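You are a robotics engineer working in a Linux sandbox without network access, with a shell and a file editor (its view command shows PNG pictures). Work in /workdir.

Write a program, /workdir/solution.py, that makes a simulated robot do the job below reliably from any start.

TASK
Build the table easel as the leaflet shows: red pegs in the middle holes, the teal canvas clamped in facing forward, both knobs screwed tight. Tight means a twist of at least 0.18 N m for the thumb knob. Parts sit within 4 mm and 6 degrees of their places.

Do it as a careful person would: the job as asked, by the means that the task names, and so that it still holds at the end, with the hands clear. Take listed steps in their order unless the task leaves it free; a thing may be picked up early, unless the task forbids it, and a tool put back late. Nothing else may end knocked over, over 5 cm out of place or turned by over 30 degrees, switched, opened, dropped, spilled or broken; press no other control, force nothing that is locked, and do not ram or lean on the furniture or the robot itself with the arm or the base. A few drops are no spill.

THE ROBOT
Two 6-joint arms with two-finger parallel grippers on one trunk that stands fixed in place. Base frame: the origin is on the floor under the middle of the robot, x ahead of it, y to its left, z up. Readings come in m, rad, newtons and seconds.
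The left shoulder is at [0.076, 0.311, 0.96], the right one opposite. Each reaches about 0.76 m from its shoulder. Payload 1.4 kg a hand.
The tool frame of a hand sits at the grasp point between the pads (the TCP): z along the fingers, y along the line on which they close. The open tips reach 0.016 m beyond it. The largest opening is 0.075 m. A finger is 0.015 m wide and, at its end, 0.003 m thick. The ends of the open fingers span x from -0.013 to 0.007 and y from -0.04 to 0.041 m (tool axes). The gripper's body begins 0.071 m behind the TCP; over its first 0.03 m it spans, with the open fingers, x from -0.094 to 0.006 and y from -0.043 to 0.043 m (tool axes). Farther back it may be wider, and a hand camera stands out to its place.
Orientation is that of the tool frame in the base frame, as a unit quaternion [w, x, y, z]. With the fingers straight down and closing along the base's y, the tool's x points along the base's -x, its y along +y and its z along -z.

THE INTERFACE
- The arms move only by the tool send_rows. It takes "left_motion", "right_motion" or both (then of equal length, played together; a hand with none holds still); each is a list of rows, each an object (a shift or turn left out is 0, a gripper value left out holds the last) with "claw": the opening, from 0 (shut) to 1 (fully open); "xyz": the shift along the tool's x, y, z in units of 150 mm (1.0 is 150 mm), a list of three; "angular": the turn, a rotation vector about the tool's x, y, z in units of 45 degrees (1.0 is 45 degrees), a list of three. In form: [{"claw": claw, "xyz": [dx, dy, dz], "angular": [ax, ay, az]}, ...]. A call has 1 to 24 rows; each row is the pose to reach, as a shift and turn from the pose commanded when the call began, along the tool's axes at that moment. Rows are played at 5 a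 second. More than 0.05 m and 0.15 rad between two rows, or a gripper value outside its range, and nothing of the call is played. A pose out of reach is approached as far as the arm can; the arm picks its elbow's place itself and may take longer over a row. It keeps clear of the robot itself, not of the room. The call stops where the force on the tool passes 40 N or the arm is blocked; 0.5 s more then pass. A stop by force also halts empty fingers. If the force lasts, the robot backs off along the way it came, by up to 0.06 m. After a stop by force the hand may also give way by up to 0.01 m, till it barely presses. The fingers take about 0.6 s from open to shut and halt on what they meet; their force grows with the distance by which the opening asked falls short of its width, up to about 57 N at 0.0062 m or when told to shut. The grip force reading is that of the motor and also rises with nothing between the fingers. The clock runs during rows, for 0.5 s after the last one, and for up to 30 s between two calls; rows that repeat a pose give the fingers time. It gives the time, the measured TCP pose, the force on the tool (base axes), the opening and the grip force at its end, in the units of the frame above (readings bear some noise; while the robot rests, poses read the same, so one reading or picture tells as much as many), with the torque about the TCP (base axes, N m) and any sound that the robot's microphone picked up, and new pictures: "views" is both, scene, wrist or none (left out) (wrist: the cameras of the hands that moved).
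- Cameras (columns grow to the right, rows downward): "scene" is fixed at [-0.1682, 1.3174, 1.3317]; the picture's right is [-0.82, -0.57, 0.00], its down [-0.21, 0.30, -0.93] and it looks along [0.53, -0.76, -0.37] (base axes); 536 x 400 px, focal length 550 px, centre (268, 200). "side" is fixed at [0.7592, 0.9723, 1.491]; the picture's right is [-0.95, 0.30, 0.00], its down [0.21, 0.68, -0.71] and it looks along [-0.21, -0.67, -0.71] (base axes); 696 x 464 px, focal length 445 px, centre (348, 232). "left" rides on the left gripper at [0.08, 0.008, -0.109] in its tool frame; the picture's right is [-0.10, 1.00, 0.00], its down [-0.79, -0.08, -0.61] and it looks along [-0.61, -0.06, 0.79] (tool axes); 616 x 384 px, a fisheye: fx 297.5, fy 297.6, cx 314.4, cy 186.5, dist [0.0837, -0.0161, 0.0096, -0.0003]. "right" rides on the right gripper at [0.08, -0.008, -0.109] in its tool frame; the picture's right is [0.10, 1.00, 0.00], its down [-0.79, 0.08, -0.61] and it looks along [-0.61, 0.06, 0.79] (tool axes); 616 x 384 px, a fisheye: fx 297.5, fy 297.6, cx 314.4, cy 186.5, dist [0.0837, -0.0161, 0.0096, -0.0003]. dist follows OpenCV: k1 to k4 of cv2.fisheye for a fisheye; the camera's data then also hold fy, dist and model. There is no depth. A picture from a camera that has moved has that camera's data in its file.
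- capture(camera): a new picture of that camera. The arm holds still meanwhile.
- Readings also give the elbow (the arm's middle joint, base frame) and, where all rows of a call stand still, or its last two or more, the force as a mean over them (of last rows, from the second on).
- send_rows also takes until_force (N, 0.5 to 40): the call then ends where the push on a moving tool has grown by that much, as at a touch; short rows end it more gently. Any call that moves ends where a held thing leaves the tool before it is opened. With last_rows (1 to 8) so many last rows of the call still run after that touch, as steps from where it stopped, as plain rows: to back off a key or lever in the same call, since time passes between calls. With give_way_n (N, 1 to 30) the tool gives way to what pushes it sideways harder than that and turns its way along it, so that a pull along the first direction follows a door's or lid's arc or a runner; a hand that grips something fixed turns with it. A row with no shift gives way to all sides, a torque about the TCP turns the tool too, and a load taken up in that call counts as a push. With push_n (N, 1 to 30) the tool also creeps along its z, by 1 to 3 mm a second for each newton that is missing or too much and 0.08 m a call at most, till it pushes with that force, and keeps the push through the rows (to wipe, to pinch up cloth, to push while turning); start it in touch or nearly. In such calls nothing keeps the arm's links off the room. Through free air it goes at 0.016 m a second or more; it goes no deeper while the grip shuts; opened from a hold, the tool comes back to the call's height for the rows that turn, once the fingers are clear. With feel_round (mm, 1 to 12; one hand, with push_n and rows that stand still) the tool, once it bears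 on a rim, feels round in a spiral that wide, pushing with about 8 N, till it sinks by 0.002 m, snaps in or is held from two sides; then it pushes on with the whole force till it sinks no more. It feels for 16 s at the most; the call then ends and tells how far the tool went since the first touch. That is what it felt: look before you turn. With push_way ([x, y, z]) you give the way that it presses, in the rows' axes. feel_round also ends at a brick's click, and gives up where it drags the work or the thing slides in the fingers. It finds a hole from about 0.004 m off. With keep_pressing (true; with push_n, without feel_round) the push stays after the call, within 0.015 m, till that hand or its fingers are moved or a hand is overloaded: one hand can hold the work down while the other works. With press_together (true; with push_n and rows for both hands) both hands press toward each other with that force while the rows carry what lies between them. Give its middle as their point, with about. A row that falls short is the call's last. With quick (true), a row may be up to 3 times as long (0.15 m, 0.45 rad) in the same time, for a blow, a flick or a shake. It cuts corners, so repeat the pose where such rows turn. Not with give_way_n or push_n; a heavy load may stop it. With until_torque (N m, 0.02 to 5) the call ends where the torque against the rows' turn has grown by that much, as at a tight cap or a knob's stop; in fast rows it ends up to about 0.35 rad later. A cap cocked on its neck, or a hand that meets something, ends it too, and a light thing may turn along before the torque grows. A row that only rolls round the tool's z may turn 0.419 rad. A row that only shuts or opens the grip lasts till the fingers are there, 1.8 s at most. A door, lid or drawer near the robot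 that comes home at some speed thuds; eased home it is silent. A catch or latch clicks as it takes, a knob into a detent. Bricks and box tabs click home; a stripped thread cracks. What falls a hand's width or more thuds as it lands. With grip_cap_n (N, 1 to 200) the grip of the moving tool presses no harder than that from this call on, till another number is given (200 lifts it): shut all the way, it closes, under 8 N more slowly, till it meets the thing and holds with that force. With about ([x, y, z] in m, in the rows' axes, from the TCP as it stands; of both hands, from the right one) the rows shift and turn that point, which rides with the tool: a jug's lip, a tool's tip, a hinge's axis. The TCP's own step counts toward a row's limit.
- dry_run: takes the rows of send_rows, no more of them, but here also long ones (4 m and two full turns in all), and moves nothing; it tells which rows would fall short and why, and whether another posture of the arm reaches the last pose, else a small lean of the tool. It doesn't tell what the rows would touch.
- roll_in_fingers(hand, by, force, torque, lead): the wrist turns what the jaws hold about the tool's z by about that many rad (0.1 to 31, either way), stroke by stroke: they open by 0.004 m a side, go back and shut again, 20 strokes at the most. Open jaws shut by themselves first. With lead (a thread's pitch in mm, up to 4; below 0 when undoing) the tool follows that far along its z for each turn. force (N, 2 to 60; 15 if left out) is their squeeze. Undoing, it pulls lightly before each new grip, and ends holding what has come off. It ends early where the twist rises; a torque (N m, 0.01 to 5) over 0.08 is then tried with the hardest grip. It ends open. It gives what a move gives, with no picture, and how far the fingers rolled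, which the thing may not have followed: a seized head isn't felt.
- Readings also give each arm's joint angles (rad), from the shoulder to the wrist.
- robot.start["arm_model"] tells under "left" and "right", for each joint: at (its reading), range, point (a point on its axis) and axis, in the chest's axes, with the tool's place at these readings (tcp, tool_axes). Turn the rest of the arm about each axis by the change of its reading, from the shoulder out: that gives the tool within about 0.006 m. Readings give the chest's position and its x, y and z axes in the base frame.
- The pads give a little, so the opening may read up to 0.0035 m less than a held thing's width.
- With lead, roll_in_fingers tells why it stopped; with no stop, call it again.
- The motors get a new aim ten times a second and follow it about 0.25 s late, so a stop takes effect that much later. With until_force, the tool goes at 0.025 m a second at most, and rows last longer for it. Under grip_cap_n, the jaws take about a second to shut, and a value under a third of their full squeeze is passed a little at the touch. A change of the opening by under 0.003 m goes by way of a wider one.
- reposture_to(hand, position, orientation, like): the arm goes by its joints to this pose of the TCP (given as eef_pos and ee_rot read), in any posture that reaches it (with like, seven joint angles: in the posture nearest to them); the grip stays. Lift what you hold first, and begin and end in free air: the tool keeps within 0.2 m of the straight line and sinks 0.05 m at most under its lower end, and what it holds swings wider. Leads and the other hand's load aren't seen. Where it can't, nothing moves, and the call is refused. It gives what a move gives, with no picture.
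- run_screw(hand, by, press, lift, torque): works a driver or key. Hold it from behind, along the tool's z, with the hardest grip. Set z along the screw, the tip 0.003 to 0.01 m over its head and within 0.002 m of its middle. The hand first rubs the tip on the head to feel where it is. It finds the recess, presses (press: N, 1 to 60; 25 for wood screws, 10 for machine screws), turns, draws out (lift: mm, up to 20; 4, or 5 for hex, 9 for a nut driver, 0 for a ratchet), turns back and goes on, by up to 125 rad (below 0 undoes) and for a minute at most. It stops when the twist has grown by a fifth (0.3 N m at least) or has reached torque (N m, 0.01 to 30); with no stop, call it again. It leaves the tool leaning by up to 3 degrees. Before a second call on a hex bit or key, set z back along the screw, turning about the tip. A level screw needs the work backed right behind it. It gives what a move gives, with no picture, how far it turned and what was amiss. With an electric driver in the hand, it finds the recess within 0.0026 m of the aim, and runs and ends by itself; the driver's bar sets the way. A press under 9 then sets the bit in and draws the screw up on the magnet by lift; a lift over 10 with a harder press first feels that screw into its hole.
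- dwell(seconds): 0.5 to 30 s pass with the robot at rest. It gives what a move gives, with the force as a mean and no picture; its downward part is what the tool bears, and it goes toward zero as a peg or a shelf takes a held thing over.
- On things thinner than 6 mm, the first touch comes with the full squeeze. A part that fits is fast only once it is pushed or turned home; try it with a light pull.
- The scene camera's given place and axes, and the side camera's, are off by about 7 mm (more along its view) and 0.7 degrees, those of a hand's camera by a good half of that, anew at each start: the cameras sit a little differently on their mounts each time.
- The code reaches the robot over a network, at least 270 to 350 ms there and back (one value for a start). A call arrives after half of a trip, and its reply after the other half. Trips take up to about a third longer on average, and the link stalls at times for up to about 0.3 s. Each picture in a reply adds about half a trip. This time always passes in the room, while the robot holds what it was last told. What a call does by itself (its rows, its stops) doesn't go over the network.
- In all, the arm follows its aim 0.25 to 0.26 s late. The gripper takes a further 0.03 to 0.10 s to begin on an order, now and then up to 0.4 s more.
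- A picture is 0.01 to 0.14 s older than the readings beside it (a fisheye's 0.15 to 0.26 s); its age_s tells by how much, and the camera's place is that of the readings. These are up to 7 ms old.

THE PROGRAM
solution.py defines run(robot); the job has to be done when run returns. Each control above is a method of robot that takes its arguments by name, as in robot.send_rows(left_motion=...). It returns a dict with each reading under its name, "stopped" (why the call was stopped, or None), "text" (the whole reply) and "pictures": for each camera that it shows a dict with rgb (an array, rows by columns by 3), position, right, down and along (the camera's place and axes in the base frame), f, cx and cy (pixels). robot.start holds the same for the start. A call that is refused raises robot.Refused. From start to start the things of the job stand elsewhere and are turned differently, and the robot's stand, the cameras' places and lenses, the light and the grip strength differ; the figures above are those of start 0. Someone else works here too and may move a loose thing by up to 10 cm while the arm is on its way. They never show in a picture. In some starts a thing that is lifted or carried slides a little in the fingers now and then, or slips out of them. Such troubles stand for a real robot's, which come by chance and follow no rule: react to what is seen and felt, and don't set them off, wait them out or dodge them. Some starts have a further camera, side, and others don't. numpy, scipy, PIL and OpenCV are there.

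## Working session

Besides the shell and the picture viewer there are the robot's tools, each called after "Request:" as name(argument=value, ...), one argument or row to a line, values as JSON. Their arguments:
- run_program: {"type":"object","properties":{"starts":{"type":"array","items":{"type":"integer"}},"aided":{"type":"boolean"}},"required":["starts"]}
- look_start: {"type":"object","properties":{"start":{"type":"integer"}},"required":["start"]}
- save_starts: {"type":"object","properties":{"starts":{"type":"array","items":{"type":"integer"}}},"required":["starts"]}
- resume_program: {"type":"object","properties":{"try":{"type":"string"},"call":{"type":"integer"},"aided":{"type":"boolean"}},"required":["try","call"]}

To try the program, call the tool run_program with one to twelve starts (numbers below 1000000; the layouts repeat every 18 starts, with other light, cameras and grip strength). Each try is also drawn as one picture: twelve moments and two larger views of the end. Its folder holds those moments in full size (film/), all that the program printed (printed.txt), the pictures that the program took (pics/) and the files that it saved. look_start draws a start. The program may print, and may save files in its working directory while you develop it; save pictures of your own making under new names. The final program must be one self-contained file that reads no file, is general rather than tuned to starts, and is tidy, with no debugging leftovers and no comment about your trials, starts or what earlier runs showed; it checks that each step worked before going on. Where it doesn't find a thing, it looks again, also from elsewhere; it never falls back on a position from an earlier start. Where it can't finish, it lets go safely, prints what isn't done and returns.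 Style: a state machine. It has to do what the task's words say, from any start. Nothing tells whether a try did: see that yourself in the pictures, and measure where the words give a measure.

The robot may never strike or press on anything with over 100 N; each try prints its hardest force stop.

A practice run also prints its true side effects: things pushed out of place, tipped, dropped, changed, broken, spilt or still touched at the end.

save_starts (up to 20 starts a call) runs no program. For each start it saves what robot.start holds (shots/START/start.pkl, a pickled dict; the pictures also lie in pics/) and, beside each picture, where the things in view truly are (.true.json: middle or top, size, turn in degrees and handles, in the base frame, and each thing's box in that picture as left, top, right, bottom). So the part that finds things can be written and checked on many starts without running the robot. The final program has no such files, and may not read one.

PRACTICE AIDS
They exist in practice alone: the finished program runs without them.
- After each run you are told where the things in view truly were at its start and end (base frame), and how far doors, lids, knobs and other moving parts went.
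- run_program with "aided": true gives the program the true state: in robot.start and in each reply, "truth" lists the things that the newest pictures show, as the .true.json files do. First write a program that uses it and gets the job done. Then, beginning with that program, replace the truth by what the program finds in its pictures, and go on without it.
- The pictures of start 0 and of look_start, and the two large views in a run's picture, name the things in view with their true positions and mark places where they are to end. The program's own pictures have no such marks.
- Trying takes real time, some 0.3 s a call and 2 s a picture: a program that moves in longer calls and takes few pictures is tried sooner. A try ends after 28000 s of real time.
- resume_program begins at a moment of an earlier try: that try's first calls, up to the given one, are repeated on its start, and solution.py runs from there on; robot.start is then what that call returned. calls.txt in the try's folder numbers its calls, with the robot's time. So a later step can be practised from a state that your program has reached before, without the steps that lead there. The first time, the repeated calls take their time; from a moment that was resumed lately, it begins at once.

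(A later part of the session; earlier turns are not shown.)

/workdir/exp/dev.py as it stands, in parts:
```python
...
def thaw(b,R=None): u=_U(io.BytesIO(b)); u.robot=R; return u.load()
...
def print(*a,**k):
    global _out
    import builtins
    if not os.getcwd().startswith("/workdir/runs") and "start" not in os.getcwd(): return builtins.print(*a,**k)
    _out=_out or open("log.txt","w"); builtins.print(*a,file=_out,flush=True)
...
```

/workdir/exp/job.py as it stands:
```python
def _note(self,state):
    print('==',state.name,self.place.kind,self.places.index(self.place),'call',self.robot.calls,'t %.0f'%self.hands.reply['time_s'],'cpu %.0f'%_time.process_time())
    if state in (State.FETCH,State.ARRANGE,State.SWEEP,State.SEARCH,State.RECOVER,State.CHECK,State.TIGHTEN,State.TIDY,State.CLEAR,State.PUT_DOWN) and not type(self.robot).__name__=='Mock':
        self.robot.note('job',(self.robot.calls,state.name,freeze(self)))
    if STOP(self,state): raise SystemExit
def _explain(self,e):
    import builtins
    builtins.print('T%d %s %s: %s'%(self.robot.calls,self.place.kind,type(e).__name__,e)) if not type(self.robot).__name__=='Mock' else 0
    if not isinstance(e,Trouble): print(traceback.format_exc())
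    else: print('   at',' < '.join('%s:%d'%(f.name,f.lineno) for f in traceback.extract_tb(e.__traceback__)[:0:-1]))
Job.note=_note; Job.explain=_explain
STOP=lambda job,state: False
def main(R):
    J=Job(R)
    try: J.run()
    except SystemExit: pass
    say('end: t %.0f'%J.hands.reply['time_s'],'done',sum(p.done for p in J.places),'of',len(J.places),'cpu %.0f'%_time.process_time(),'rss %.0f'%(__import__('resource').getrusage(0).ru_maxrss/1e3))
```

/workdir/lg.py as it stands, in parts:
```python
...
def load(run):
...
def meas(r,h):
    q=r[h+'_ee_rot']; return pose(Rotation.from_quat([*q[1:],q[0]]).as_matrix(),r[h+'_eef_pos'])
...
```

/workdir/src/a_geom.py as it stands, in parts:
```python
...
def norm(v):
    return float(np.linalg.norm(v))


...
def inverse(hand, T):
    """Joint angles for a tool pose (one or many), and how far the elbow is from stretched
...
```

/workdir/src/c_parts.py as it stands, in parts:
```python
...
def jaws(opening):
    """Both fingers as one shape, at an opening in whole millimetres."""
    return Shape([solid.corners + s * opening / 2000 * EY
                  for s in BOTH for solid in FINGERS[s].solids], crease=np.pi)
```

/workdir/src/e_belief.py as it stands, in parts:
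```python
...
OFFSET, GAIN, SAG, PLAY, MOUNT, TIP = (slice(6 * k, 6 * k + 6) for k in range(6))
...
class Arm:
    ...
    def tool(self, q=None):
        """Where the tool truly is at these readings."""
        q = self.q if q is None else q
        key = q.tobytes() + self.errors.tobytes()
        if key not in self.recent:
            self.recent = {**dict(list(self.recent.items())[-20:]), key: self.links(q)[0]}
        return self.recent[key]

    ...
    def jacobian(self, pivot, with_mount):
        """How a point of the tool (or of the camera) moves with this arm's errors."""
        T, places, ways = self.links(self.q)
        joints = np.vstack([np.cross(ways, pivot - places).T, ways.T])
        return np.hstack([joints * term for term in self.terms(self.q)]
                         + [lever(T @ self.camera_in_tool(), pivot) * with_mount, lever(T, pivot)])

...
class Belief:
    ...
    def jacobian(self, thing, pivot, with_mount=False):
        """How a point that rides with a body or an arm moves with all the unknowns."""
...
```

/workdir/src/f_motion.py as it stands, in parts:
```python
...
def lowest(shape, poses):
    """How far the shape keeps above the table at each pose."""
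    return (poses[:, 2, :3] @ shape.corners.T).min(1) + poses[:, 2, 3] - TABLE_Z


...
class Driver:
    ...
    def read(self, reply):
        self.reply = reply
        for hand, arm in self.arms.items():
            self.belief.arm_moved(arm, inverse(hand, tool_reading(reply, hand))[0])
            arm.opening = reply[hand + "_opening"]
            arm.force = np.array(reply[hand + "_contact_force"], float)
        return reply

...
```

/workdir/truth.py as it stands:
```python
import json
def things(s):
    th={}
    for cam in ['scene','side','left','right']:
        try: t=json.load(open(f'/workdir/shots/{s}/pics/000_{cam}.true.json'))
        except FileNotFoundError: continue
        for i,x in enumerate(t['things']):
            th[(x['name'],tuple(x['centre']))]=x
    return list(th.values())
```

```bash
cd /workdir && cat dry.py; cat mock.py | head -80; cat src/g_survey.py
```

```text
# dry run of the whole job on true layouts, with a kinematic robot and perfect sight
exec(open('/workdir/sv.py').read().replace('exec(open("/workdir/dev.py").read())',open('/workdir/mock.py').read()))
exec(open('/workdir/exp/job.py').read())
import sys,types
Mock.mock=1
class OK: quality=1.0; lines=50
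def look(self,arm,needed=None):
    self.views[arm]=types.SimpleNamespace(q=arm.q)
    if needed: needed.missed=0
    return OK
give=lambda arm,Q,*a: 0*np.array(Q)
Hands.look=look
_close=Hands.close_on
def close_on(self,body,arm,tool,width,skew=0.0):
    self.robot.width=lambda h:width-0.001; _close(self,body,arm,tool,width,skew); self.robot.width=lambda h:0.0
Hands.close_on=close_on
_tk=Screwing.turn_knob
def turn_knob(self,depth,speed):
    a,_=_tk(self,depth,speed); return (0.1,True) if depth<0.0002 and self.body.parent is self.foot else (a,False)
Screwing.turn_knob=turn_knob
_adv=Screwing.advance
Screwing.advance=lambda self,goal,*a:_adv(self,max(goal,0.004),*a)
def dry(s,until=None):
    global STOP
    st=pickle.load(open('/workdir/shots/0/start.pkl','rb')); R=Mock(st); R.width=lambda h:0.0; J=Job(R); B=J.belief; layout(s,B)
    J.count['surveyed']=1
    Job.survey=lambda s:State.CHOOSE
    for a in J.arms.values(): J.hands.park(a)
    def STOP(j,st):
        if st in (State.FETCH,State.TIDY) and not j.count['saved',j.place,st]:
            j.count['saved',j.place,st]=1; r=j.robot; j.robot=j.hands.robot=None
            open('/workdir/tmp/job%d_%s%d.pkl'%(s,st.name[0],j.places.index(j.place)),'wb').write(freeze((j,r.T,r.open))); j.robot=j.hands.robot=r
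        return until(j,st) if until else j.count['troubles',j.place]>4 or j.count['steps',j.place]>45
    try: J.run()
    except SystemExit: pass
    return J
def back(name):
    global STOP
    st=pickle.load(open('/workdir/shots/0/start.pkl','rb')); R=Mock(st); R.width=lambda h:0.0
    J,R.T,R.open=thaw(open('/workdir/tmp/job%s.pkl'%name,'rb').read()); J.robot=J.hands.robot=R; return J
def go_on(J,until,state=None):
    global STOP
    STOP=until; Job.survey=lambda s:state or State.CHOOSE
    try: J.run()
    except SystemExit: pass
np.set_printoptions(precision=1,suppress=True,linewidth=200,formatter={'float':lambda x:'%6.1f'%x})
def hs(H,n=6): return [(h.arm.hand[0],next((i for G in GRASPS.values() for i,g in enumerate(G) if g is h.grasp),-1),round(float(h.worth),2),round(float(h.gap)*1e3,1),round(np.degrees(h.skew))) for h in H[:n]]
if __name__=='__main__':
    np.set_printoptions(precision=1,suppress=True,linewidth=200,formatter={'float':lambda x:'%6.1f'%x})
    for s in map(int,sys.argv[1:]):
        _p=print; f=open('/workdir/tmp/dry%d.txt'%s,'w'); import builtins
        print=lambda *a,**k: builtins.print(*a,file=f,flush=True)
        t=_time.process_time(); J=dry(s); print=_p
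        L=open('/workdir/tmp/dry%d.txt'%s).read().splitlines()
        cnt=lambda w:sum(l.startswith(w) for l in L)
        print(s,'cpu %.0f robot %.0f'%(_time.process_time()-t,J.robot.t),'push',cnt('  push '),'slide',cnt('  slide'),'clear',cnt('  clear'),'take',cnt('  take'),'troubles',cnt('Trouble'),L[-1],flush=True)
# a kinematic stand-in for the robot: catches crashes of the code, shows planning failures
exec(open("/workdir/dev.py").read())
import time as _time
class Mock:
    class Refused(Exception): pass
    def __init__(s,start):
        s.start=start; s.calls=0; s.T={h:tool_reading(start,h) for h in HANDS}; s.open={h:0.0749 for h in HANDS}; s.t=0; s.last={}; s.texts=['','']; s.width=lambda h:0.02
    def reply(s):
        r={'stopped':None,'text':'','time_s':s.t,'truth':[]}
        for h in HANDS:
            q=Rotation.from_matrix(s.T[h][:3,:3]).as_quat(); r.update({h+'_eef_pos':s.T[h][:3,3],h+'_ee_rot':[q[3],*q[:3]],h+'_opening':s.open[h],h+'_contact_force':[0,0,0],h+'_wrist_torque':[0,0,0]})
        s.last=r; s.calls+=1; return r
    def send_rows(s,**kw):
        h=[k for k in kw if 'motion' in k][0][:-7]; rows=kw[h+'_motion']; last=np.eye(4); assert 0<len(rows)<=24
        for row in rows:
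            T=pose(rotation(np.array(row['angular'])*np.pi/4),np.array(row['xyz'])*0.15); d,a=apart(last,T); assert d<0.05 and a<0.15,(d,a); last=T
        s.T[h]=s.T[h]@last; s.t+=0.2*len(rows)+0.9
        if 'claw' in row: s.open[h]=row['claw']*0.0749 if row['claw']>0 else s.width(h)
        return s.reply()
    def reposture_to(s,hand,position,orientation): return s.reply()
    def roll_in_fingers(s,**k): return s.reply()
    def capture(s,camera): s.t+=0.4; return s.reply()
    def note(s,*a): pass
DROOP=np.zeros(6); WEIGHT={}
_route=Room.route
def route(s,a,b,r,p):
    t=_time.process_time(); w=_route(s,a,b,r,p); t=_time.process_time()-t
    if t>1.0 or w is None: print('   route',w and len(w),'%.1f s'%t,s.gaps([a,b])*1e3)
    return w
Room.route=route
from f_motion import *

# ---------------------------------------------------------------- looking

# Joint angles, in degrees, from which the hands' cameras see the whole table between them.
SURVEY = {
    "left": ((-26, 5, 92, 81, 1, 26), (-32, 40, 49, 80, 12, 22), (-17, 35, 61, 72, 6, -39),
             (15, 19, 91, 70, -10, 40), (22, 20, 76, 63, 11, -31), (38, 10, 88, 81, -7, -39)),
    "right": ((41, 21, 74, 78, 9, -31), (37, 42, 46, 80, -13, -32), (21, 24, 84, 66, 8, -72),
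              (3, 33, 65, 62, -5, 46), (12, 19, 77, 73, -20, -2), (6, -5, 102, 81, 0, 4)),
}
PARKED = vec(1.0, -0.05, 1.45, 1.2, 0, 0)


def parked(arm):
    return PARKED * vec(SIDE[arm.hand], 1, 1, 1, 1, 1)


def table_outline(belief, views):
    """The table's top as a flat solid, from where the pictures show its colour."""
    x, y = np.meshgrid(np.arange(0.1, 1.1, 0.005), np.arange(-0.8, 1.1, 0.005), indexing="ij")
    cells = np.dstack([x, y, np.full(x.shape, TABLE_Z)])
    green = np.zeros(x.shape, bool)
    for view in views:
        seen = apply(inv(belief.camera(view)), cells)
        pixels = view.project(seen)
        green |= (view.inside(pixels) & (np.linalg.norm(seen, axis=2) < 0.6)
                  & (sample(view.likeness(("table",)), pixels) > 0.6))
    labels, _ = ndimage.label(ndimage.binary_opening(green, iterations=2))
    top = cells[labels == 1 + np.argmax(np.bincount(labels.ravel())[1:])]
    top = top[ConvexHull(top[:, :2]).vertices]
    return Solid(np.vstack([top - EZ, top + EZ]))


def vantages(arm, point, room, distances, random, count=1500):
    """Clear postures from which the arm's camera looks at the point past its own fingers."""
    out = point - arm_base(arm.hand)
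    R = (axis_turns(2, np.arctan2(out[1], out[0]) + random.uniform(-0.5, 0.5, count))
         @ axis_turns(1, -random.uniform(-0.1, 1.6, count))
         @ axis_turns(0, random.uniform(-0.9, 0.9, count))
         @ axis_turns(2, random.uniform(-1.8, 1.8, count)) @ TOOL_DOWN)
    rays = np.column_stack([random.uniform(-0.4, 0.4, count), random.uniform(-0.42, -0.18, count),
                            np.ones(count)])
    rays *= (random.uniform(*distances, count) / np.linalg.norm(rays, axis=1))[:, None]
    poses = np.tile(np.eye(4), (count, 1, 1))
    poses[:, :3, :3] = R
    poses[:, :3, 3] = point - np.einsum("nij,nj->ni", R, apply(arm.camera_in_tool(), rays))
    Q, spare = arm.solve(poses)
    Q = Q[spare > 0.08][:150]
    return Q[room.gaps(Q) > TRAVEL_GAP] if len(Q) else Q


def shown(arm, q, points, placed):
    """How well the arm's camera would show each of these points on the table from a posture."""
    T = arm.tool(q)
    camera = T @ arm.camera_in_tool()
    seen = apply(inv(camera), points)
    free = ~hidden(camera[:3, 3], points, placed + hand_shapes(arm.opening, T), 0.008)
    distance = np.linalg.norm(seen, axis=1)
    steep = (camera[2, 3] - TABLE_Z) / distance
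    return arm.lens.inside(arm.lens.project(seen), 20) * free * np.minimum(0.42 * steep / distance, 1)


def best_vantages(belief, arm, other, points, bodies, room):
    """Postures for a look, first those whose picture would tell most about how the two bodies
    stand to each other at these points."""
    pivot = np.mean(points, axis=0)
    J = np.vstack([belief.jacobian(body, pivot) for body in bodies])
    prior = np.diag(np.tile(vec(4e-4, 4e-4, 4e-4, 4e-3, 4e-3, 4e-3) ** 2, 3))
    prior[:12, :12] += J @ belief.spread @ J.T
    prior[12:, 12:] *= 50
    between = np.vstack([lever(shift(*pivot), point)[:3] for point in points])
    between = np.hstack([between, -between, 0 * between])
    scored = []
    for q in vantages(arm, pivot, room, (0.11, 0.32), belief.random)[:30]:
        T = arm.tool(q)
        precision = np.linalg.inv(prior)
        for k, body in enumerate(bodies):
            others = ([(b.shape, b.pose) for b in belief.bodies if b is not body]
                      + hand_shapes(arm.opening, T) + other.gripper())
            camera = T @ arm.camera_in_tool()
            shape, colours = body.looks_from(camera[:3, 3])
            outline = Outline(arm.lens, camera, shape, body.pose, pivot, others, [])
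            A = np.zeros((len(outline.pixels), 18))
            A[:, 6 * k:6 * k + 6], A[:, 12:] = outline.jacobian, -outline.jacobian
            precision += A.T @ (A * outline.weight[:, None] * (0.003 if "linen" in colours else 0.3))
        scored.append((np.sqrt(np.trace(between @ np.linalg.inv(precision) @ between.T) / len(points))
                       + 1e-4 * joint_way(q, arm.q), q))
    return [q for _, q in sorted(scored, key=lambda pair: pair[0])]
```

```bash
cd /workdir && export OMP_NUM_THREADS=1 OPENBLAS_NUM_THREADS=1; cp -r src old/src12; (python3 dry.py 0 1 2 3 4 5 6 7 8 > tmp/dryA.out 2>&1 &) ; (python3 dry.py 9 10 11 12 13 14 15 16 17 > tmp/dryB.out 2>&1 &); grep -n "cannot go into" -B22 runs/022_start120/log.txt | head -90
```

```text
140-== FETCH peg 2 call 101 t 242 cpu 76
141-  fetch peg 0.80 False
142-  take peg 0.91 right 13 skew 0 [ 347.7 -154.6  747.0]
143-  look r 104 foo 0.87/78 can 0.94/69 can 0.71/46 rai 0.89/27 peg 0.92/39 cup 0.85/25 peg 0.84/30 kno 0.94/13
144-  look r 106 foo 0.83/75 can 0.95/61 can 0.72/33 rai 0.74/45 peg 0.89/34 cup 0.75/24 peg 0.84/28 kno 0.61/29
145-  grip miss [  -1.3    1.3   -0.5   -0.5   -0.3    0.2]
146-  opening 12.4
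147-  look r 111 foo 0.84/77 can 0.92/54 can 0.69/39 rai 0.80/41 peg 0.93/37 cup 0.76/24 peg 0.85/18 kno 0.86/18
148-  in hand change [  -0.1   -0.3   -0.9   -0.1    0.4   -0.0]
149-  look r 114 foo 0.78/72 lea 0.61/23 upr 0.92/50 upr 0.95/71 cla 0.33/75 rai 0.98/143 peg 0.84/18 kno 0.82/31
150-  look r 120 foo 0.81/102 lea 0.66/27 upr 0.90/53 upr 0.91/79 cla 0.33/65 rai 0.98/138 peg 0.92/31 kno 0.83/31
151-== CHOOSE peg 2 call 120 t 296 cpu 85
152-== FETCH peg 2 call 120 t 296 cpu 85
153-  fetch peg 0.80 False
154-  take peg 1.12 left 34 skew 0 
155-  look l 125 rai 0.97/91 cup 0.79/17 peg 0.82/21
156-  look l 127 rai 0.97/111 cup 0.73/17 peg 0.80/17
157-  grip miss [  -3.2   -0.3    1.9    0.1   -0.6   -0.1]
158-  opening 12.8
159-  look l 133 rai 0.96/93 cup 0.82/17 peg 0.76/8
160-  in hand change [  -0.0    0.1    0.3   -0.1   -0.1    0.0]
161-== FIT peg 2 call 133 t 330 cpu 90
162:Trouble while trying to put the held part into its place: the peg cannot go into its place as it is held
163-   at choose_spin:2495 < approach:2500 < install:2612 < fit:3474
164-== RECOVER peg 2 call 133 t 330 cpu 90
165-== FIT peg 2 call 133 t 330 cpu 90
166:Trouble while trying to put the held part into its place: the peg cannot go into its place as it is held
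167-   at choose_spin:2495 < approach:2500 < install:2612 < fit:3474
168-== RECOVER peg 2 call 133 t 330 cpu 90
169-== CHOOSE peg 2 call 133 t 330 cpu 90
170-== PUT_DOWN peg 2 call 133 t 330 cpu 90
171-  look l 135 rai 0.99/78 cup 0.75/17 peg 0.76/8 kno 0.78/9
172-  look l 141 rai 0.99/67 cup 0.79/17 peg 0.85/21 kno 0.79/9
173-== CHOOSE peg 2 call 141 t 347 cpu 92
174-== FETCH peg 2 call 141 t 347 cpu 92
175-  fetch peg 0.80 False
176-  take peg 1.09 left 2 skew 0 
177-  look l 143 rai 1.00/69 cup 0.75/17 peg 0.87/21
178-  look l 145 rai 0.98/84 cup 0.53/15 peg 0.90/17
179-  grip miss [  -3.2    1.0    0.5   -0.2   -0.4    0.0]
180-  opening 12.6
181-  look l 151 rai 0.99/77 cup 0.76/17 peg 0.72/7
182-  in hand change [  -0.0    0.9   -0.3   -0.4    0.1   -0.0]
183-== FIT peg 2 call 151 t 369 cpu 96
184:Trouble while trying to put the held part into its place: the peg cannot go into its place as it is held
185-   at choose_spin:2495 < approach:2500 < install:2612 < fit:3474
186-== RECOVER peg 2 call 151 t 369 cpu 96
187-== FIT peg 2 call 151 t 369 cpu 96
188:Trouble while trying to put the held part into its place: the peg cannot go into its place as it is held
```

```bash
cd /workdir && cat lg.py | head -40; cat exp/logger.py; cat > tmp/m1.py <<'E'
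import re,glob,numpy as np
rows=[]
for f in sorted(glob.glob('/workdir/runs/022_start*/log.txt')):
    kind=None
    L=open(f).read().splitlines()
    for i,l in enumerate(L):
        if l.startswith('  take') : kind=l.split()[1]+' '+l.split()[3]+' '+l.split()[4]
        if l.startswith('  slide'): kind='foot'
        if l.startswith('  clear'): kind='clear '+l.split()[1]
        if l.startswith('== CHECK') or l.startswith('== TIGHTEN'): kind='re '+l.split()[2]
        if 'grip miss' in l:
            v=np.array(re.findall(r'-?\d+\.\d',l),float)
            rows.append((f[-11:-8],kind,v))
for r in rows:
    if np.linalg.norm(r[2][:3])>2.0: print(r[0],r[1],r[2])
print(len(rows), np.percentile([np.linalg.norm(r[2][:3]) for r in rows],[25,50,75,90,95]))
E
python3 tmp/m1.py
```

```text
import pickle, cv2, numpy as np, glob, sys
def load(run):
    if isinstance(run,int) or run.isdigit(): run=glob.glob('/workdir/runs/%03d_*'%int(run))[0]
    if '/' not in run: run='/workdir/runs/'+run
    f=open(run+'/log.pkl','rb'); log=[]
    while True:
        try: x=pickle.load(f)
        except Exception: break
        log+=x if isinstance(x,list) else [x]
    return log
def img(p): return cv2.imdecode(np.frombuffer(p['png'],np.uint8),1)
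def pics(log):
    out=[]
    for i,(n,kw,r) in enumerate(log):
        if isinstance(r,dict) and 'pictures' in r:
            for c,p in r['pictures'].items(): out.append((i,c,p))
    return out
def sheet(ims,cols,out,size=None):
    if size: ims=[cv2.resize(i,size,interpolation=cv2.INTER_CUBIC) for i in ims]
    ims=list(ims)
    while len(ims)%cols: ims.append(np.zeros_like(ims[0]))
    cv2.imwrite(out,np.vstack([np.hstack(ims[i:i+cols]) for i in range(0,len(ims),cols)]))
sys.path.insert(0,'/workdir/src')
from a_geom import *
def meas(r,h):
    q=r[h+'_ee_rot']; return pose(Rotation.from_quat([*q[1:],q[0]]).as_matrix(),r[h+'_eef_pos'])
def commands(log):
    cmd={h:meas(log[0][2],h) for h in HANDS}
    for i,(n,kw,r) in enumerate(log):
        if isinstance(r,str): continue
        if n=='reposture_to':
            h=kw['hand'];q=kw['orientation'];cmd[h]=pose(Rotation.from_quat([*q[1:],q[0]]).as_matrix(),kw['position'])
        elif n=='send_rows':
            h=[k for k in kw if 'motion' in k][0][:-7]; row=kw[h+'_motion'][-1]
            cmd[h]=cmd[h]@pose(rotation(np.array(row.get('angular',[0,0,0]))*np.pi/4),np.array(row.get('xyz',[0,0,0]))*0.15)
        else: continue
        yield i,h,cmd[h],r
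np.set_printoptions(precision=1,suppress=True,linewidth=200,formatter={'float':lambda x:'%6.1f'%x})
def plot(series,w=220,h=220,title=''):
    im=np.full((h,w,3),255,np.uint8)
import pickle, time as _time
class Logged:
    def __init__(self, robot):
        self._r=robot; self.calls=0; self.start=robot.start; self.Refused=robot.Refused; self.f=open('log.pkl','wb'); self.put(('start',{},self._slim(robot.start))); self.texts=[]
    def put(self,x): pickle.dump(x,self.f); self.f.flush()
    def _slim(self, r):
        if not isinstance(r,dict): return r
        d=dict(r)
        d['pictures']={k:{**{a:b for a,b in v.items() if a!='rgb'},'png':cv2.imencode('.png',np.ascontiguousarray(v['rgb'][:,:,::-1]))[1].tobytes()} for k,v in (r.get('pictures') or {}).items()}
        return d
    def __getattr__(self, name):
        f=getattr(self._r,name)
        def g(**kw):
            self.calls+=1
            try: r=f(**kw)
            except self.Refused as e:
                self.put((name,kw,'REFUSED '+str(e))); print('REFUSED',name,e); raise
            self.put((name,kw,self._slim(r))); self.last=r; self.texts=self.texts[-3:]+[r.get('text')]
            return r
        return g
    def note(self, what, data): self.put(('note',{'what':what},data))
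    def dump(self): self.f.close()
119 peg right 20 [-2.8 -2.5 -0.2  0.2 -0.4 -0.1]
119 peg left 9 [ 0.6 -0.9 -4.3  0.5 -0.   0.1]
119 foot [ 1.7  2.5  0.6 -0.2  0.2  0.1]
119 canvas right 22 [ 2.  -0.1  0.2  0.1 -0.   0.2]
119 foot [ 2.3  1.8  0.2 -0.2  0.4  0.3]
119 foot [-12.2   4.2  -0.5  -1.   -2.3   0.6]
119 re knob [ 0.  -0.1  2.  -0.3  0.1 -0.2]
119 foot [ 4.6  0.7  1.9 -0.1  0.4  0.4]
119 cup right 9 [ 0.4  4.8 -1.3 -0.4  0.1  0.4]
120 peg left 34 [-3.2 -0.3  1.9  0.1 -0.6 -0.1]
120 peg left 2 [-3.2  1.   0.5 -0.2 -0.4  0. ]
120 foot [ 1.9  1.1  2.4 -0.2  0.3  0.2]
120 canvas right 14 [7.  0.5 0.2 0.3 0.2 0.5]
120 canvas right 14 [ 2.8 -1.4 -0.   0.1  0.2  0.5]
120 re clamp [  6.1 -70.6 -53.7  16.9   7.6  -7.9]
120 rail left 15 [-3.020e+02 -4.800e+00 -1.741e+02 -2.000e-01 -3.570e+01 -2.170e+01]
120 rail left 2 [-261.4 -136.4 -140.2   17.1  -21.1  -29.5]
120 rail left 33 [-312.2 -295.4 -367.7   50.4  -15.4  -45.7]
120 rail left 20 [-243.2 -300.6 -451.5   58.2  -38.7  -41.9]
120 rail left 51 [-126.9 -321.3 -476.4   62.9  -32.1  -39.4]
121 peg right 21 [-2.3  1.2  0.2  0.2 -0.7 -0.1]
121 peg right 34 [-1.8 -2.4  0.7  0.3 -0.3 -0.3]
122 peg right 13 [ 0.5  2.4 -1.9 -0.1 -0.1  0.2]
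122 peg left 5 [ 2.6 -1.2 -1.5  0.3  0.4  0.3]
123 peg right 21 [-2.7  0.4 -0.3 -0.1 -0.6 -0.1]
123 peg left 5 [ 1.8  1.8 -2.6 -0.   0.6 -0.3]
123 peg right 34 [ 14.7  11.3 -13.8  -2.7   0.8  -2.7]
123 peg right 6 [-3.2  1.2 -1.4 -0.1 -0.7  0.1]
123 peg left 34 [-2.9 -0.2  0.8  0.1 -0.6 -0.2]
123 rail left 15 [-2.1 -2.   1.1  0.4 -0.4 -0.3]
123 re knob [ 2.2 -0.6  2.6 -0.1  0.4  0.1]
123 re knob [-0.   0.3  2.  -0.   0.2 -0.2]
123 re knob [-2.4  0.6 -0.2 -0.2 -0.2 -0.2]
123 re knob [-3.   0.5 -1.4 -0.1 -0.2 -0.4]
123 foot [-20.8  16.5  -3.1  -2.7  -3.3   2.9]
124 peg right 6 [-3.4  0.8 -1.6 -0.  -0.7  0.1]
124 peg left 9 [-1.2  1.5 -3.9 -0.3 -0.4  0. ]
124 peg left 9 [-1.9  1.9 -3.8 -0.4 -0.3  0. ]
124 foot [ -9.9 -11.1  -0.3   2.1  -2.    0.9]
124 peg left 9 [-1.6  0.5 -3.  -0.2 -0.1  0.3]
124 ledge left 51 [-3.2  2.2  1.4  0.1 -0.5  0.6]
124 rail left 4 [-1.2 -2.  -0.3  0.4 -0.4  0.2]
124 cup left 0 [ 0.5 -1.2 -3.1  0.3 -0.2  0. ]
124 re ledge [ 1.7  2.5 -0.8  0.1 -0.2 -0.2]
125 upright left 17 [-1.9 -0.  -2.1 -0.2 -0.   0.1]
125 peg right 8 [ 0.6  0.7 -3.4 -0.2  0.1 -0. ]
125 canvas left 29 [-2.   0.3 -1.2 -0.  -0.1  0.2]
125 clamp left 63 [-1.7  1.1 -2.5  0.  -0.4  0. ]
125 rail left 13 [-1.5 -1.4 -1.   0.5 -0.4  0.1]
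125 re knob [-1.5 -1.3 -0.5  0.2 -0.1 -0.2]
125 foot [ 0.3 -0.5  2.8  0.2  0.2 -0. ]
126 peg right 7 [ 1.   2.5 -4.9 -0.6  0.1 -0.2]
126 peg left 9 [-1.8  0.  -3.   0.  -0.1  0.1]
126 peg left 7 [ 1.3  0.5 -4.1 -0.   0.   0.1]
126 canvas left 13 [ 3.4 -1.7  0.5 -0.   0.1 -0.3]
126 knob left 7 [-2.3 -0.9 -0.2  0.3 -0.4 -0.2]
126 foot [ 3.2 -1.9  0.7  0.2  0.6 -0. ]
126 foot [ 3.7 -1.1  1.2  0.2  0.4 -0.2]
127 foot [ 1.2  1.8  1.7 -0.1  0.2 -0.1]
127 peg right 7 [-0.1 -0.1 -2.6 -0.1  0.1  0.3]
127 clamp left 85 [-1.   1.5 -1.   0.1 -0.3 -0.1]
127 rail left 2 [-2.8  0.8 -0.8 -0.1 -0.2  0.1]
127 re knob [-1.1  0.4 -1.7  0.1  0.   0.1]
127 re knob [-3.8  0.7 -2.  -0.1 -0.1  0.1]
127 re knob [-0.8  1.3  2.2 -0.3 -0.   0.1]
127 re knob [-2.6 -0.3 -1.7  0.  -0.1 -0. ]
127 re knob [-1.8  0.9 -0.4 -0.1  0.2  0.1]
127 re knob [-3.  -1.4 -0.3  0.1  0.1  0. ]
127 re knob [-1.5 -0.6 -1.2  0.3 -0.1  0. ]
127 foot [ 2.1 -0.2 -0.2 -0.1  0.2 -0.3]
127 cup right 9 [ 2.  -2.3  1.   0.1  0.1 -0.1]
128 peg left 34 [-3.   0.9 -0.1 -0.1 -0.3  0. ]
128 re peg [ 2.   0.4  0.7 -0.   0.1  0.1]
128 peg right 13 [-2.  -1.6 -0.7  0.1 -0.4 -0.1]
128 peg left 34 [-3.7 -1.1  0.4  0.2 -0.6 -0.1]
128 foot [-11.   -1.2  -8.2  -0.4  -2.   -0.2]
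128 foot [-7.7 -1.4 -8.2 -0.3 -1.1 -0.4]
128 foot [-6.1 -0.6 -7.5 -0.7 -1.3 -0.2]
128 foot [-7.3 -1.2 -6.9 -0.4 -1.5 -0.3]
128 foot [-6.5 -0.9 -8.4 -0.1 -1.  -0.3]
128 foot [-6.4 -0.1 -8.7 -0.4 -0.8 -0.3]
128 foot [-8.9 -2.  -7.9  0.  -1.6  0. ]
128 foot [-8.1 -2.7 -8.7  0.1 -0.9 -0.4]
128 foot [-7.5 -1.9 -7.9 -0.4 -1.2 -0.3]
128 foot [-6.  -0.8 -8.  -0.6 -0.9 -0.3]
129 peg left 34 [-3.9  0.9 -0.6 -0.2 -0.6 -0. ]
129 peg left 34 [-1.7 -1.1  0.1  0.2 -0.2 -0.3]
129 ledge left 83 [-1.7 -1.2 -3.  -0.1 -0.5  0. ]
472 [1.02347228 1.43874526 1.87882942 3.34573583 4.80476132]
```

```bash
cd /workdir && export OMP_NUM_THREADS=1 OPENBLAS_NUM_THREADS=1; cat > tmp/m2.py <<'E'
exec(open('/workdir/dev.py').read())
for run in sorted(glob.glob('/workdir/runs/022_start*')):
    L=open(run+'/log.txt').read().splitlines(); kind=None; last=None
    calls=[x for x in load(run) if x[0]!='note']
    for l in L:
        if l.startswith('  take') : kind=l.split()[1]+' '+l.split()[3]+' '+l.split()[4]
        if l.startswith('  slide') or l.startswith('  clear') or l.startswith('== CHECK') or l.startswith('== TIGHTEN'): kind='x'
        if l.startswith('  look'): last=(l.split()[1],int(l.split()[2]))
        if 'grip miss' in l and kind.startswith('peg'):
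            v=np.array(re.findall(r'-?\d+\.\d',l),float); h={'l':'left','r':'right'}[last[0]]
            n=last[1]; out=[]
            for k in range(n+1,n+5):
                nm,kw,r=calls[k]
                if nm!='send_rows' or 'claw' in kw[h+'_motion'][0]: break
                out.append(meas(r,h))
            R=out[-1][:3,:3]; w=R@v[:3]
            print(run[-3:],n,kind,'tool',v[:3],'world',w,'n',len(out),'tilt %.0f'%np.degrees(np.arccos(-R[2,2])),'moves',[np.round((b[:3,3]-a[:3,3])*1e3,1).tolist() for a,b in zip(out,out[1:])])
E
python3 tmp/m2.py
```

```text
119 171 peg left 1 tool [   0.6    0.3    0.4] world [   0.1    0.4   -0.7] n 3 tilt 41 moves [[0.3, -0.6, 0.2], [-1.2, -1.7, 0.5]]
119 222 peg right 20 tool [  -2.8   -2.5   -0.2] world [   2.9   -1.1    2.1] n 3 tilt 39 moves [[1.6, 1.2, -0.3], [0.8, -1.5, -0.4]]
119 242 peg left 9 tool [   0.6   -0.9   -4.3] world [   0.2   -1.2    4.3] n 3 tilt 3 moves [[-0.2, -0.4, -0.1], [-0.4, -0.3, 0.2]]
120 106 peg right 13 tool [  -1.3    1.3   -0.5] world [   1.4    0.5    1.2] n 2 tilt 35 moves [[-0.4, 0.3, -0.8]]
120 127 peg left 34 tool [  -3.2   -0.3    1.9] world [   1.3   -3.4    1.0] n 3 tilt 46 moves [[-0.6, -0.4, -0.3], [-0.2, -0.5, -0.1]]
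120 145 peg left 2 tool [  -3.2    1.0    0.5] world [   2.3   -1.6    1.9] n 3 tilt 45 moves [[0.2, -0.4, 0.1], [-0.8, -1.5, -0.1]]
120 163 peg left 34 tool [  -1.7    1.0    0.2] world [   1.5   -0.6    1.1] n 3 tilt 46 moves [[-1.4, -1.9, 0.4], [0.8, 1.1, -0.9]]
120 231 peg right 34 tool [  -1.7    0.3   -0.5] world [   0.9   -0.0    1.6] n 1 tilt 46 moves []
121 236 peg right 21 tool [  -2.3    1.2    0.2] world [   2.3    0.4    1.2] n 3 tilt 37 moves [[0.4, -0.8, -0.1], [-0.2, 1.4, -0.7]]
121 254 peg right 34 tool [  -1.1    0.6    0.5] world [   1.2   -0.3    0.5] n 2 tilt 47 moves [[-0.3, 0.1, -0.9]]
121 272 peg right 5 tool [   1.0    0.6   -1.5] world [   0.4   -0.3    1.8] n 2 tilt 35 moves [[0.3, 1.3, 0.0]]
121 309 peg left 15 tool [  -1.2    0.8   -0.9] world [   0.7    0.5    1.5] n 2 tilt 48 moves [[-0.2, 2.7, -0.8]]
121 328 peg right 34 tool [  -1.8   -2.4    0.7] world [   2.0    2.1    0.9] n 3 tilt 45 moves [[-0.1, -0.3, -0.2], [1.4, 0.2, 0.2]]
122 243 peg left 1 tool [  -0.2   -0.7   -0.0] world [  -0.4   -0.6    0.2] n 2 tilt 45 moves [[0.3, 1.8, -0.5]]
122 277 peg right 13 tool [   0.5    2.4   -1.9] world [  -2.2    1.6    1.5] n 3 tilt 35 moves [[-1.2, -0.1, -2.8], [0.1, -1.7, -1.3]]
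122 297 peg left 34 tool [  -1.8   -0.5    0.2] world [  -0.3   -1.4    1.2] n 1 tilt 50 moves []
122 453 peg left 5 tool [   2.6   -1.2   -1.5] world [   1.3   -0.8    2.9] n 3 tilt 36 moves [[-0.2, 0.0, 0.1], [0.3, -0.8, 0.2]]
123 140 peg right 21 tool [  -2.7    0.4   -0.3] world [   2.1    0.2    1.8] n 3 tilt 34 moves [[0.3, 0.5, -0.6], [0.3, -0.7, -2.6]]
123 161 peg left 5 tool [   1.8    1.8   -2.6] world [   0.9   -1.4    3.2] n 3 tilt 35 moves [[0.6, 0.0, -0.2], [0.2, -0.1, 0.0]]
123 211 peg right 34 tool [  14.7   11.3  -13.8] world [  10.0   -0.0   20.8] n 3 tilt 45 moves [[-0.2, 0.5, 0.7], [10.0, -0.1, 15.0]]
123 233 peg right 6 tool [  -3.2    1.2   -1.4] world [   2.8    0.5    2.4] n 3 tilt 19 moves [[-0.3, 1.8, 0.4], [-0.1, -1.4, -0.4]]
123 252 peg left 34 tool [  -2.9   -0.2    0.8] world [   1.9   -1.7    1.6] n 3 tilt 48 moves [[-0.8, -0.8, 0.3], [0.3, 0.7, -0.1]]
124 153 peg right 6 tool [  -3.4    0.8   -1.6] world [   2.3    1.5    2.7] n 3 tilt 20 moves [[0.5, -0.9, 0.0], [0.5, 0.8, -0.5]]
124 173 peg left 9 tool [  -1.2    1.5   -3.9] world [   0.9   -1.4    4.0] n 3 tilt 4 moves [[-1.4, -0.4, 0.5], [0.9, 0.0, -0.7]]
124 191 peg left 9 tool [  -1.9    1.9   -3.8] world [   1.1   -2.2    4.0] n 3 tilt 4 moves [[1.2, 0.2, 0.3], [-1.2, 0.1, -0.4]]
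124 261 peg right 34 tool [  -1.0    1.1   -0.4] world [  -0.9    0.6    1.0] n 2 tilt 46 moves [[0.3, 0.1, -0.9]]
124 324 peg right 24 tool [  -0.3   -0.7   -0.4] world [   0.7   -0.1    0.5] n 3 tilt 31 moves [[0.9, -0.2, 0.6], [-0.3, -0.2, -2.5]]
124 345 peg left 9 tool [  -1.6    0.5   -3.0] world [   1.4   -0.5    3.1] n 3 tilt 3 moves [[-0.4, -0.3, -0.1], [0.2, -0.1, 0.1]]
125 104 peg left 34 tool [  -1.3    1.5    0.0] world [   1.6    0.5    1.0] n 1 tilt 49 moves []
125 149 peg right 8 tool [   0.6    0.7   -3.4] world [   0.8    0.2    3.4] n 3 tilt 2 moves [[-0.3, -0.3, 0.0], [0.6, -0.2, -0.1]]
125 168 peg right 34 tool [  -0.5   -1.5   -1.1] world [   0.8   -1.3    1.2] n 1 tilt 46 moves []
126 185 peg right 7 tool [   1.0    2.5   -4.9] world [   2.1   -0.9    5.1] n 3 tilt 21 moves [[0.1, 0.4, -0.1], [-0.6, 0.4, 1.1]]
126 239 peg left 15 tool [  -0.6    0.5    0.3] world [   0.4    0.7    0.2] n 1 tilt 48 moves []
126 255 peg left 9 tool [  -1.8    0.0   -3.0] world [   0.1   -1.8    3.0] n 3 tilt 2 moves [[0.1, -0.3, 0.0], [-0.4, -0.8, 0.2]]
126 273 peg left 7 tool [   1.3    0.5   -4.1] world [   0.3   -0.1    4.3] n 3 tilt 19 moves [[0.3, -0.4, 0.0], [0.6, 0.0, 0.1]]
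127 141 peg right 34 tool [   1.0    0.9   -0.1] world [  -0.2    1.2   -0.6] n 3 tilt 46 moves [[-0.4, 0.3, -1.8], [-1.5, -1.0, 0.1]]
127 178 peg right 20 tool [  -1.8    0.2   -0.1] world [   1.3    0.3    1.3] n 3 tilt 42 moves [[0.1, -0.2, -0.4], [0.2, 1.8, 0.0]]
127 196 peg right 7 tool [  -0.1   -0.1   -2.6] world [   0.3   -0.9    2.4] n 3 tilt 19 moves [[0.4, 1.1, -0.1], [0.4, -1.1, 0.1]]
128 272 peg right 2 tool [  -1.6   -0.1    0.9] world [   1.8   -0.3    0.4] n 1 tilt 43 moves []
128 290 peg left 34 tool [  -3.0    0.9   -0.1] world [   2.0   -1.3    2.1] n 3 tilt 42 moves [[0.1, 0.1, -2.2], [-1.3, -1.2, 0.6]]
128 365 peg right 13 tool [  -2.0   -1.6   -0.7] world [   2.1   -0.5    1.6] n 3 tilt 33 moves [[0.7, -1.8, -2.6], [-0.5, 0.6, -0.5]]
128 386 peg left 34 tool [  -3.7   -1.1    0.4] world [  -0.2   -3.1    2.3] n 3 tilt 43 moves [[0.2, 0.0, -0.3], [-1.1, -1.0, 0.7]]
129 103 peg left 34 tool [  -3.9    0.9   -0.6] world [   1.0   -2.1    3.3] n 3 tilt 48 moves [[0.5, 1.4, -0.6], [0.1, -1.0, 0.2]]
129 178 peg left 34 tool [  -1.7   -1.1    0.1] world [   1.5   -0.5    1.2] n 3 tilt 45 moves [[-0.6, -1.5, -0.1], [-1.2, 0.3, 0.2]]
```

```bash
cd /workdir && export OMP_NUM_THREADS=1 OPENBLAS_NUM_THREADS=1; cat > tmp/m3.py <<'E'
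exec(open('/workdir/dev.py').read())
rows=[]
for run in sorted(glob.glob('/workdir/runs/022_start*')):
    L=open(run+'/log.txt').read().splitlines(); kind=None; last=None
    lg=load(run); calls=[x for x in lg if x[0]!='note']; st={r[0]:r[1] for nm,kw,r in lg if nm=='note' and kw['what']=='state'}
    for l in L:
        if l.startswith('  take') : kind=l.split()[1]+' '+l.split()[3]+' '+l.split()[4]
        if l.startswith('  slide') or l.startswith('  clear') or l.startswith('== CHECK') or l.startswith('== TIGHTEN'): kind='x'
        if l.startswith('  look'): last=(l.split()[1],int(l.split()[2]))
        if 'grip miss' in l and kind.split()[0] in('peg','rail','upright','ledge','clamp'):
            v=np.array(re.findall(r'-?\d+\.\d',l),float); h={'l':'left','r':'right'}[last[0]]
            if len(v)!=6 or norm(v[:3])>8: continue
            n=last[1]; out=[]
            for k in range(n+1,n+5):
                nm,kw,r=calls[k]
                if nm!='send_rows' or 'claw' in kw[h+'_motion'][0]: break
                out.append(meas(r,h))
            B=thaw(st[n]); a=B.arms[h]; q=inverse(h,out[-1])[0]; T=a.tool(q); w=T[:3,:3]@v[:3]
            low=lowest(jaws(round(a.opening*1000)),T[None])[0]*1e3
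            J=a.jacobian(T[:3,3],False)[2]; sd=np.sqrt(J@B.spread[a.slots,a.slots]@J)*1e3
            rows.append((kind.split()[0],h[0],run[-3:],n,low-w[2],low,sd,np.degrees(np.arccos(-T[2,2])),T[2,0],a.errors[TIP][2]*1e3,a.errors[MOUNT][2]*1e3))
rows.sort(key=lambda r:(r[2],r[1]))
for r in rows:
    if r[4]<2.5: print('%-8s %s %s %4d aim %.1f got %.1f sd %.1f tilt %.0f xz %.1f tip %.1f mount %.1f'%r)
E
python3 tmp/m3.py; cat tmp/dryA.out tmp/dryB.out
```

```text
upright  l 119   30 aim 2.1 got 2.6 sd 0.4 tilt 1 xz -0.0 tip -1.1 mount 1.2
upright  l 119   94 aim 2.3 got 2.0 sd 0.4 tilt 45 xz -0.7 tip -3.1 mount 1.1
upright  l 119  133 aim 1.8 got 2.7 sd 0.5 tilt 15 xz 0.3 tip -3.0 mount 1.1
peg      l 119  242 aim 0.3 got 4.6 sd 0.5 tilt 0 xz -0.0 tip -3.6 mount 1.0
ledge    l 119  294 aim 1.6 got 2.6 sd 0.5 tilt 45 xz -0.7 tip -3.1 mount 1.1
clamp    l 119  403 aim 2.2 got 1.8 sd 0.4 tilt 35 xz -0.6 tip -3.5 mount 1.0
rail     l 119  493 aim 1.2 got 2.6 sd 0.4 tilt 45 xz -0.7 tip -3.5 mount 1.0
peg      r 119  222 aim -0.4 got 1.6 sd 0.5 tilt 40 xz -0.6 tip -4.6 mount 1.3
rail     r 119  441 aim 0.8 got 0.4 sd 0.3 tilt 45 xz -0.7 tip -4.7 mount 1.3
upright  l 120   30 aim 2.2 got 3.0 sd 0.5 tilt 1 xz -0.0 tip -0.9 mount -6.7
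upright  l 120   68 aim 2.1 got 2.3 sd 0.5 tilt 0 xz -0.0 tip -1.1 mount -6.7
peg      l 120  127 aim 1.2 got 2.2 sd 0.4 tilt 46 xz -0.7 tip -1.6 mount -6.8
peg      l 120  145 aim 0.6 got 2.6 sd 0.4 tilt 45 xz -0.7 tip -1.5 mount -6.7
peg      l 120  163 aim 1.1 got 2.2 sd 0.4 tilt 46 xz -0.7 tip -1.4 mount -6.7
ledge    l 120  321 aim 1.1 got 2.6 sd 0.5 tilt 0 xz -0.0 tip -1.7 mount -6.6
ledge    l 120  339 aim 2.0 got 2.0 sd 0.3 tilt 45 xz -0.7 tip -1.9 mount -6.7
peg      r 120  106 aim 0.5 got 1.7 sd 0.4 tilt 35 xz -0.6 tip -3.1 mount -3.1
peg      r 120  231 aim 1.4 got 3.0 sd 0.4 tilt 45 xz -0.7 tip -2.4 mount -3.0
clamp    r 120  421 aim 1.5 got 2.6 sd 0.4 tilt 20 xz -0.3 tip -2.2 mount -2.9
upright  l 121   30 aim 2.3 got 2.7 sd 0.4 tilt 15 xz -0.3 tip -2.4 mount 7.8
upright  l 121  202 aim 1.6 got 2.5 sd 0.4 tilt 0 xz -0.0 tip -2.7 mount 7.7
peg      l 121  309 aim 0.4 got 1.8 sd 0.3 tilt 45 xz -0.7 tip -2.9 mount 7.8
ledge    l 121  387 aim 1.9 got 2.3 sd 0.4 tilt 45 xz -0.7 tip -3.1 mount 7.8
upright  r 121   50 aim 2.4 got 3.5 sd 0.5 tilt 15 xz 0.3 tip -0.8 mount 7.9
upright  r 121  144 aim 2.4 got 3.3 sd 0.5 tilt 15 xz 0.3 tip -2.0 mount 7.6
peg      r 121  236 aim 0.1 got 1.3 sd 0.4 tilt 36 xz -0.6 tip -2.4 mount 7.5
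peg      r 121  254 aim 1.2 got 1.7 sd 0.4 tilt 45 xz -0.7 tip -2.2 mount 7.5
peg      r 121  272 aim 0.5 got 2.3 sd 0.9 tilt 35 xz 0.6 tip -2.0 mount 7.5
peg      r 121  328 aim 0.9 got 1.7 sd 0.3 tilt 45 xz -0.7 tip -2.2 mount 7.4
upright  l 122   97 aim 2.5 got 2.3 sd 0.4 tilt 15 xz -0.3 tip 0.1 mount -5.0
upright  l 122  144 aim 2.1 got 2.0 sd 0.4 tilt 0 xz -0.0 tip 0.2 mount -5.0
peg      l 122  297 aim 1.2 got 2.4 sd 0.3 tilt 45 xz -0.7 tip -0.3 mount -5.0
peg      l 122  453 aim 0.4 got 3.1 sd 0.5 tilt 35 xz 0.6 tip -0.4 mount -5.1
ledge    l 122  485 aim 0.6 got 2.1 sd 0.4 tilt 46 xz -0.7 tip -0.4 mount -5.1
peg      r 122  277 aim 0.8 got 2.0 sd 0.5 tilt 35 xz -0.6 tip -3.9 mount 2.2
upright  l 123   69 aim 1.9 got 3.4 sd 0.5 tilt 15 xz 0.3 tip -2.2 mount 0.3
upright  l 123  107 aim 1.9 got 1.9 sd 0.4 tilt 0 xz -0.0 tip -1.9 mount 0.3
peg      l 123  161 aim 0.7 got 3.9 sd 0.5 tilt 36 xz 0.6 tip -1.4 mount 0.3
peg      l 123  252 aim 1.3 got 2.8 sd 0.4 tilt 46 xz -0.7 tip -1.2 mount 0.4
ledge    l 123  330 aim 1.8 got 2.8 sd 0.4 tilt 35 xz -0.6 tip -1.1 mount 0.2
ledge    l 123  347 aim 1.8 got 2.8 sd 0.5 tilt 45 xz -0.7 tip -1.2 mount 0.3
clamp    l 123  429 aim 1.9 got 3.0 sd 0.3 tilt 20 xz -0.3 tip -1.6 mount 0.2
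clamp    l 123  447 aim 2.4 got 2.4 sd 0.4 tilt 45 xz -0.7 tip -1.5 mount 0.2
rail     l 123  487 aim 1.4 got 2.1 sd 0.3 tilt 45 xz -0.7 tip -1.3 mount 0.2
peg      r 123  140 aim -0.2 got 1.7 sd 0.4 tilt 36 xz -0.6 tip -2.9 mount 3.2
peg      r 123  233 aim 0.5 got 3.0 sd 0.4 tilt 21 xz -0.4 tip -2.8 mount 3.1
upright  l 124   30 aim 2.0 got 3.3 sd 0.4 tilt 0 xz -0.0 tip -0.7 mount -2.0
upright  l 124   65 aim 1.9 got 3.0 sd 0.5 tilt 30 xz 0.5 tip -2.2 mount -2.3
upright  l 124  101 aim 2.0 got 2.0 sd 0.5 tilt 15 xz 0.3 tip -2.0 mount -2.2
upright  l 124  117 aim 2.0 got 2.9 sd 0.5 tilt 30 xz 0.5 tip -2.0 mount -2.3
peg      l 124  173 aim 0.2 got 4.1 sd 0.6 tilt 1 xz -0.0 tip -1.9 mount -2.3
peg      l 124  191 aim 0.3 got 4.1 sd 0.6 tilt 0 xz -0.0 tip -1.8 mount -2.2
peg      l 124  345 aim 0.6 got 3.6 sd 0.4 tilt 0 xz -0.0 tip -2.4 mount -2.3
ledge    l 124  396 aim 1.9 got 3.2 sd 0.4 tilt 45 xz -0.7 tip -2.4 mount -2.3
clamp    l 124  481 aim 2.1 got 2.8 sd 0.3 tilt 35 xz -0.6 tip -2.4 mount -2.3
rail     l 124  528 aim 1.6 got 2.5 sd 0.4 tilt 35 xz -0.6 tip -2.4 mount -2.2
peg      r 124  153 aim 0.6 got 3.3 sd 0.4 tilt 21 xz -0.4 tip -3.4 mount -3.7
peg      r 124  261 aim 1.3 got 2.3 sd 0.4 tilt 45 xz -0.7 tip -3.9 mount -3.8
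peg      r 124  324 aim 1.6 got 2.1 sd 0.4 tilt 30 xz -0.5 tip -4.5 mount -3.9
upright  l 125   30 aim 2.0 got 3.5 sd 0.5 tilt 15 xz 0.3 tip -0.5 mount -10.5
upright  l 125   68 aim 2.0 got 3.4 sd 0.5 tilt 15 xz 0.3 tip -1.6 mount -10.8
peg      l 125  104 aim 1.2 got 2.1 sd 0.4 tilt 45 xz -0.7 tip -1.6 mount -10.7
ledge    l 125  293 aim 1.7 got 2.1 sd 0.4 tilt 45 xz -0.7 tip -1.7 mount -10.8
clamp    l 125  369 aim 1.9 got 4.4 sd 0.4 tilt 0 xz -0.0 tip -1.3 mount -10.8
clamp    l 125  388 aim 2.2 got 2.1 sd 0.4 tilt 35 xz -0.6 tip -1.4 mount -10.7
rail     l 125  430 aim 0.9 got 2.6 sd 0.3 tilt 35 xz -0.6 tip -1.4 mount -10.8
peg      r 125  149 aim 0.5 got 3.9 sd 1.2 tilt 0 xz 0.0 tip -3.7 mount 1.8
peg      r 125  168 aim 1.3 got 2.5 sd 0.5 tilt 45 xz -0.7 tip -3.6 mount 1.8
upright  l 126   46 aim 2.5 got 3.7 sd 0.5 tilt 15 xz 0.3 tip -1.2 mount 7.9
upright  l 126  113 aim 2.1 got 3.1 sd 0.5 tilt 30 xz 0.5 tip -1.8 mount 7.8
upright  l 126  150 aim 2.0 got 2.6 sd 0.4 tilt 0 xz 0.0 tip -1.7 mount 7.8
peg      l 126  239 aim 0.7 got 0.9 sd 0.4 tilt 45 xz -0.7 tip -1.6 mount 7.9
peg      l 126  255 aim 0.4 got 3.4 sd 0.6 tilt 0 xz -0.0 tip -1.9 mount 7.8
peg      l 126  273 aim 0.4 got 4.7 sd 0.6 tilt 20 xz 0.3 tip -2.0 mount 7.8
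ledge    l 126  343 aim 1.0 got 0.6 sd 0.5 tilt 45 xz -0.7 tip -1.8 mount 8.0
clamp    l 126  477 aim 2.1 got 2.6 sd 0.4 tilt 35 xz -0.6 tip -2.0 mount 7.9
rail     l 126  520 aim 1.4 got 2.6 sd 0.3 tilt 45 xz -0.7 tip -2.0 mount 8.1
peg      r 126  185 aim 0.1 got 5.1 sd 0.8 tilt 20 xz 0.3 tip -1.7 mount -3.1
clamp    r 126  458 aim 2.3 got 2.7 sd 0.4 tilt 35 xz -0.6 tip -2.2 mount -3.0
upright  l 127   30 aim 2.0 got 2.6 sd 0.5 tilt 15 xz 0.3 tip -0.1 mount -2.5
upright  l 127   63 aim 1.8 got 1.5 sd 0.4 tilt 15 xz -0.3 tip -2.7 mount -2.7
upright  l 127   80 aim 2.0 got 3.7 sd 0.5 tilt 15 xz 0.3 tip -2.6 mount -2.7
ledge    l 127  270 aim 1.7 got 2.0 sd 0.4 tilt 45 xz -0.7 tip -2.7 mount -2.7
clamp    l 127  410 aim 2.0 got 2.8 sd 0.4 tilt 35 xz -0.6 tip -2.9 mount -2.7
clamp    l 127  438 aim 2.2 got 3.6 sd 0.3 tilt 35 xz -0.6 tip -2.9 mount -2.7
rail     l 127  489 aim 1.4 got 3.9 sd 0.4 tilt 45 xz -0.7 tip -2.9 mount -2.8
peg      r 127  141 aim 1.5 got 0.8 sd 0.4 tilt 45 xz -0.7 tip -3.4 mount 8.9
peg      r 127  178 aim -0.2 got 1.0 sd 0.3 tilt 40 xz -0.6 tip -2.1 mount 9.2
peg      r 127  196 aim 0.6 got 3.0 sd 0.6 tilt 20 xz 0.3 tip -1.8 mount 9.2
clamp    r 127  392 aim 2.1 got 2.6 sd 0.4 tilt 0 xz 0.0 tip -1.4 mount 9.1
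upright  l 128   32 aim 2.4 got 2.4 sd 0.4 tilt 30 xz -0.5 tip -2.8 mount -4.0
upright  l 128  178 aim 1.8 got 2.9 sd 0.4 tilt 0 xz 0.0 tip -3.2 mount -4.2
upright  l 128  217 aim 2.1 got 3.3 sd 0.4 tilt 15 xz -0.3 tip -2.2 mount -3.9
peg      l 128  290 aim 1.1 got 3.3 sd 0.4 tilt 45 xz -0.7 tip -2.4 mount -3.9
peg      l 128  386 aim 1.2 got 3.5 sd 0.4 tilt 46 xz -0.7 tip -2.5 mount -3.9
upright  r 128   51 aim 2.2 got 2.5 sd 0.5 tilt 0 xz -0.0 tip -1.3 mount 2.4
peg      r 128  272 aim 0.7 got 1.2 sd 0.3 tilt 45 xz -0.7 tip -0.8 mount 2.4
peg      r 128  365 aim 0.6 got 2.4 sd 0.3 tilt 35 xz -0.6 tip -0.9 mount 2.4
upright  l 129   30 aim 2.2 got 3.2 sd 0.5 tilt 15 xz 0.3 tip -0.6 mount -12.4
upright  l 129   65 aim 1.7 got 2.4 sd 0.4 tilt 1 xz -0.0 tip -1.6 mount -12.5
peg      l 129  103 aim 1.3 got 4.6 sd 0.5 tilt 46 xz -0.7 tip -1.7 mount -12.5
peg      l 129  178 aim 1.3 got 2.5 sd 0.4 tilt 45 xz -0.7 tip -1.4 mount -12.4
ledge    l 129  251 aim 1.4 got 4.8 sd 0.5 tilt 20 xz -0.3 tip -1.2 mount -12.4
ledge    l 129  270 aim 1.6 got 2.1 sd 0.5 tilt 35 xz -0.6 tip -1.2 mount -12.4
```

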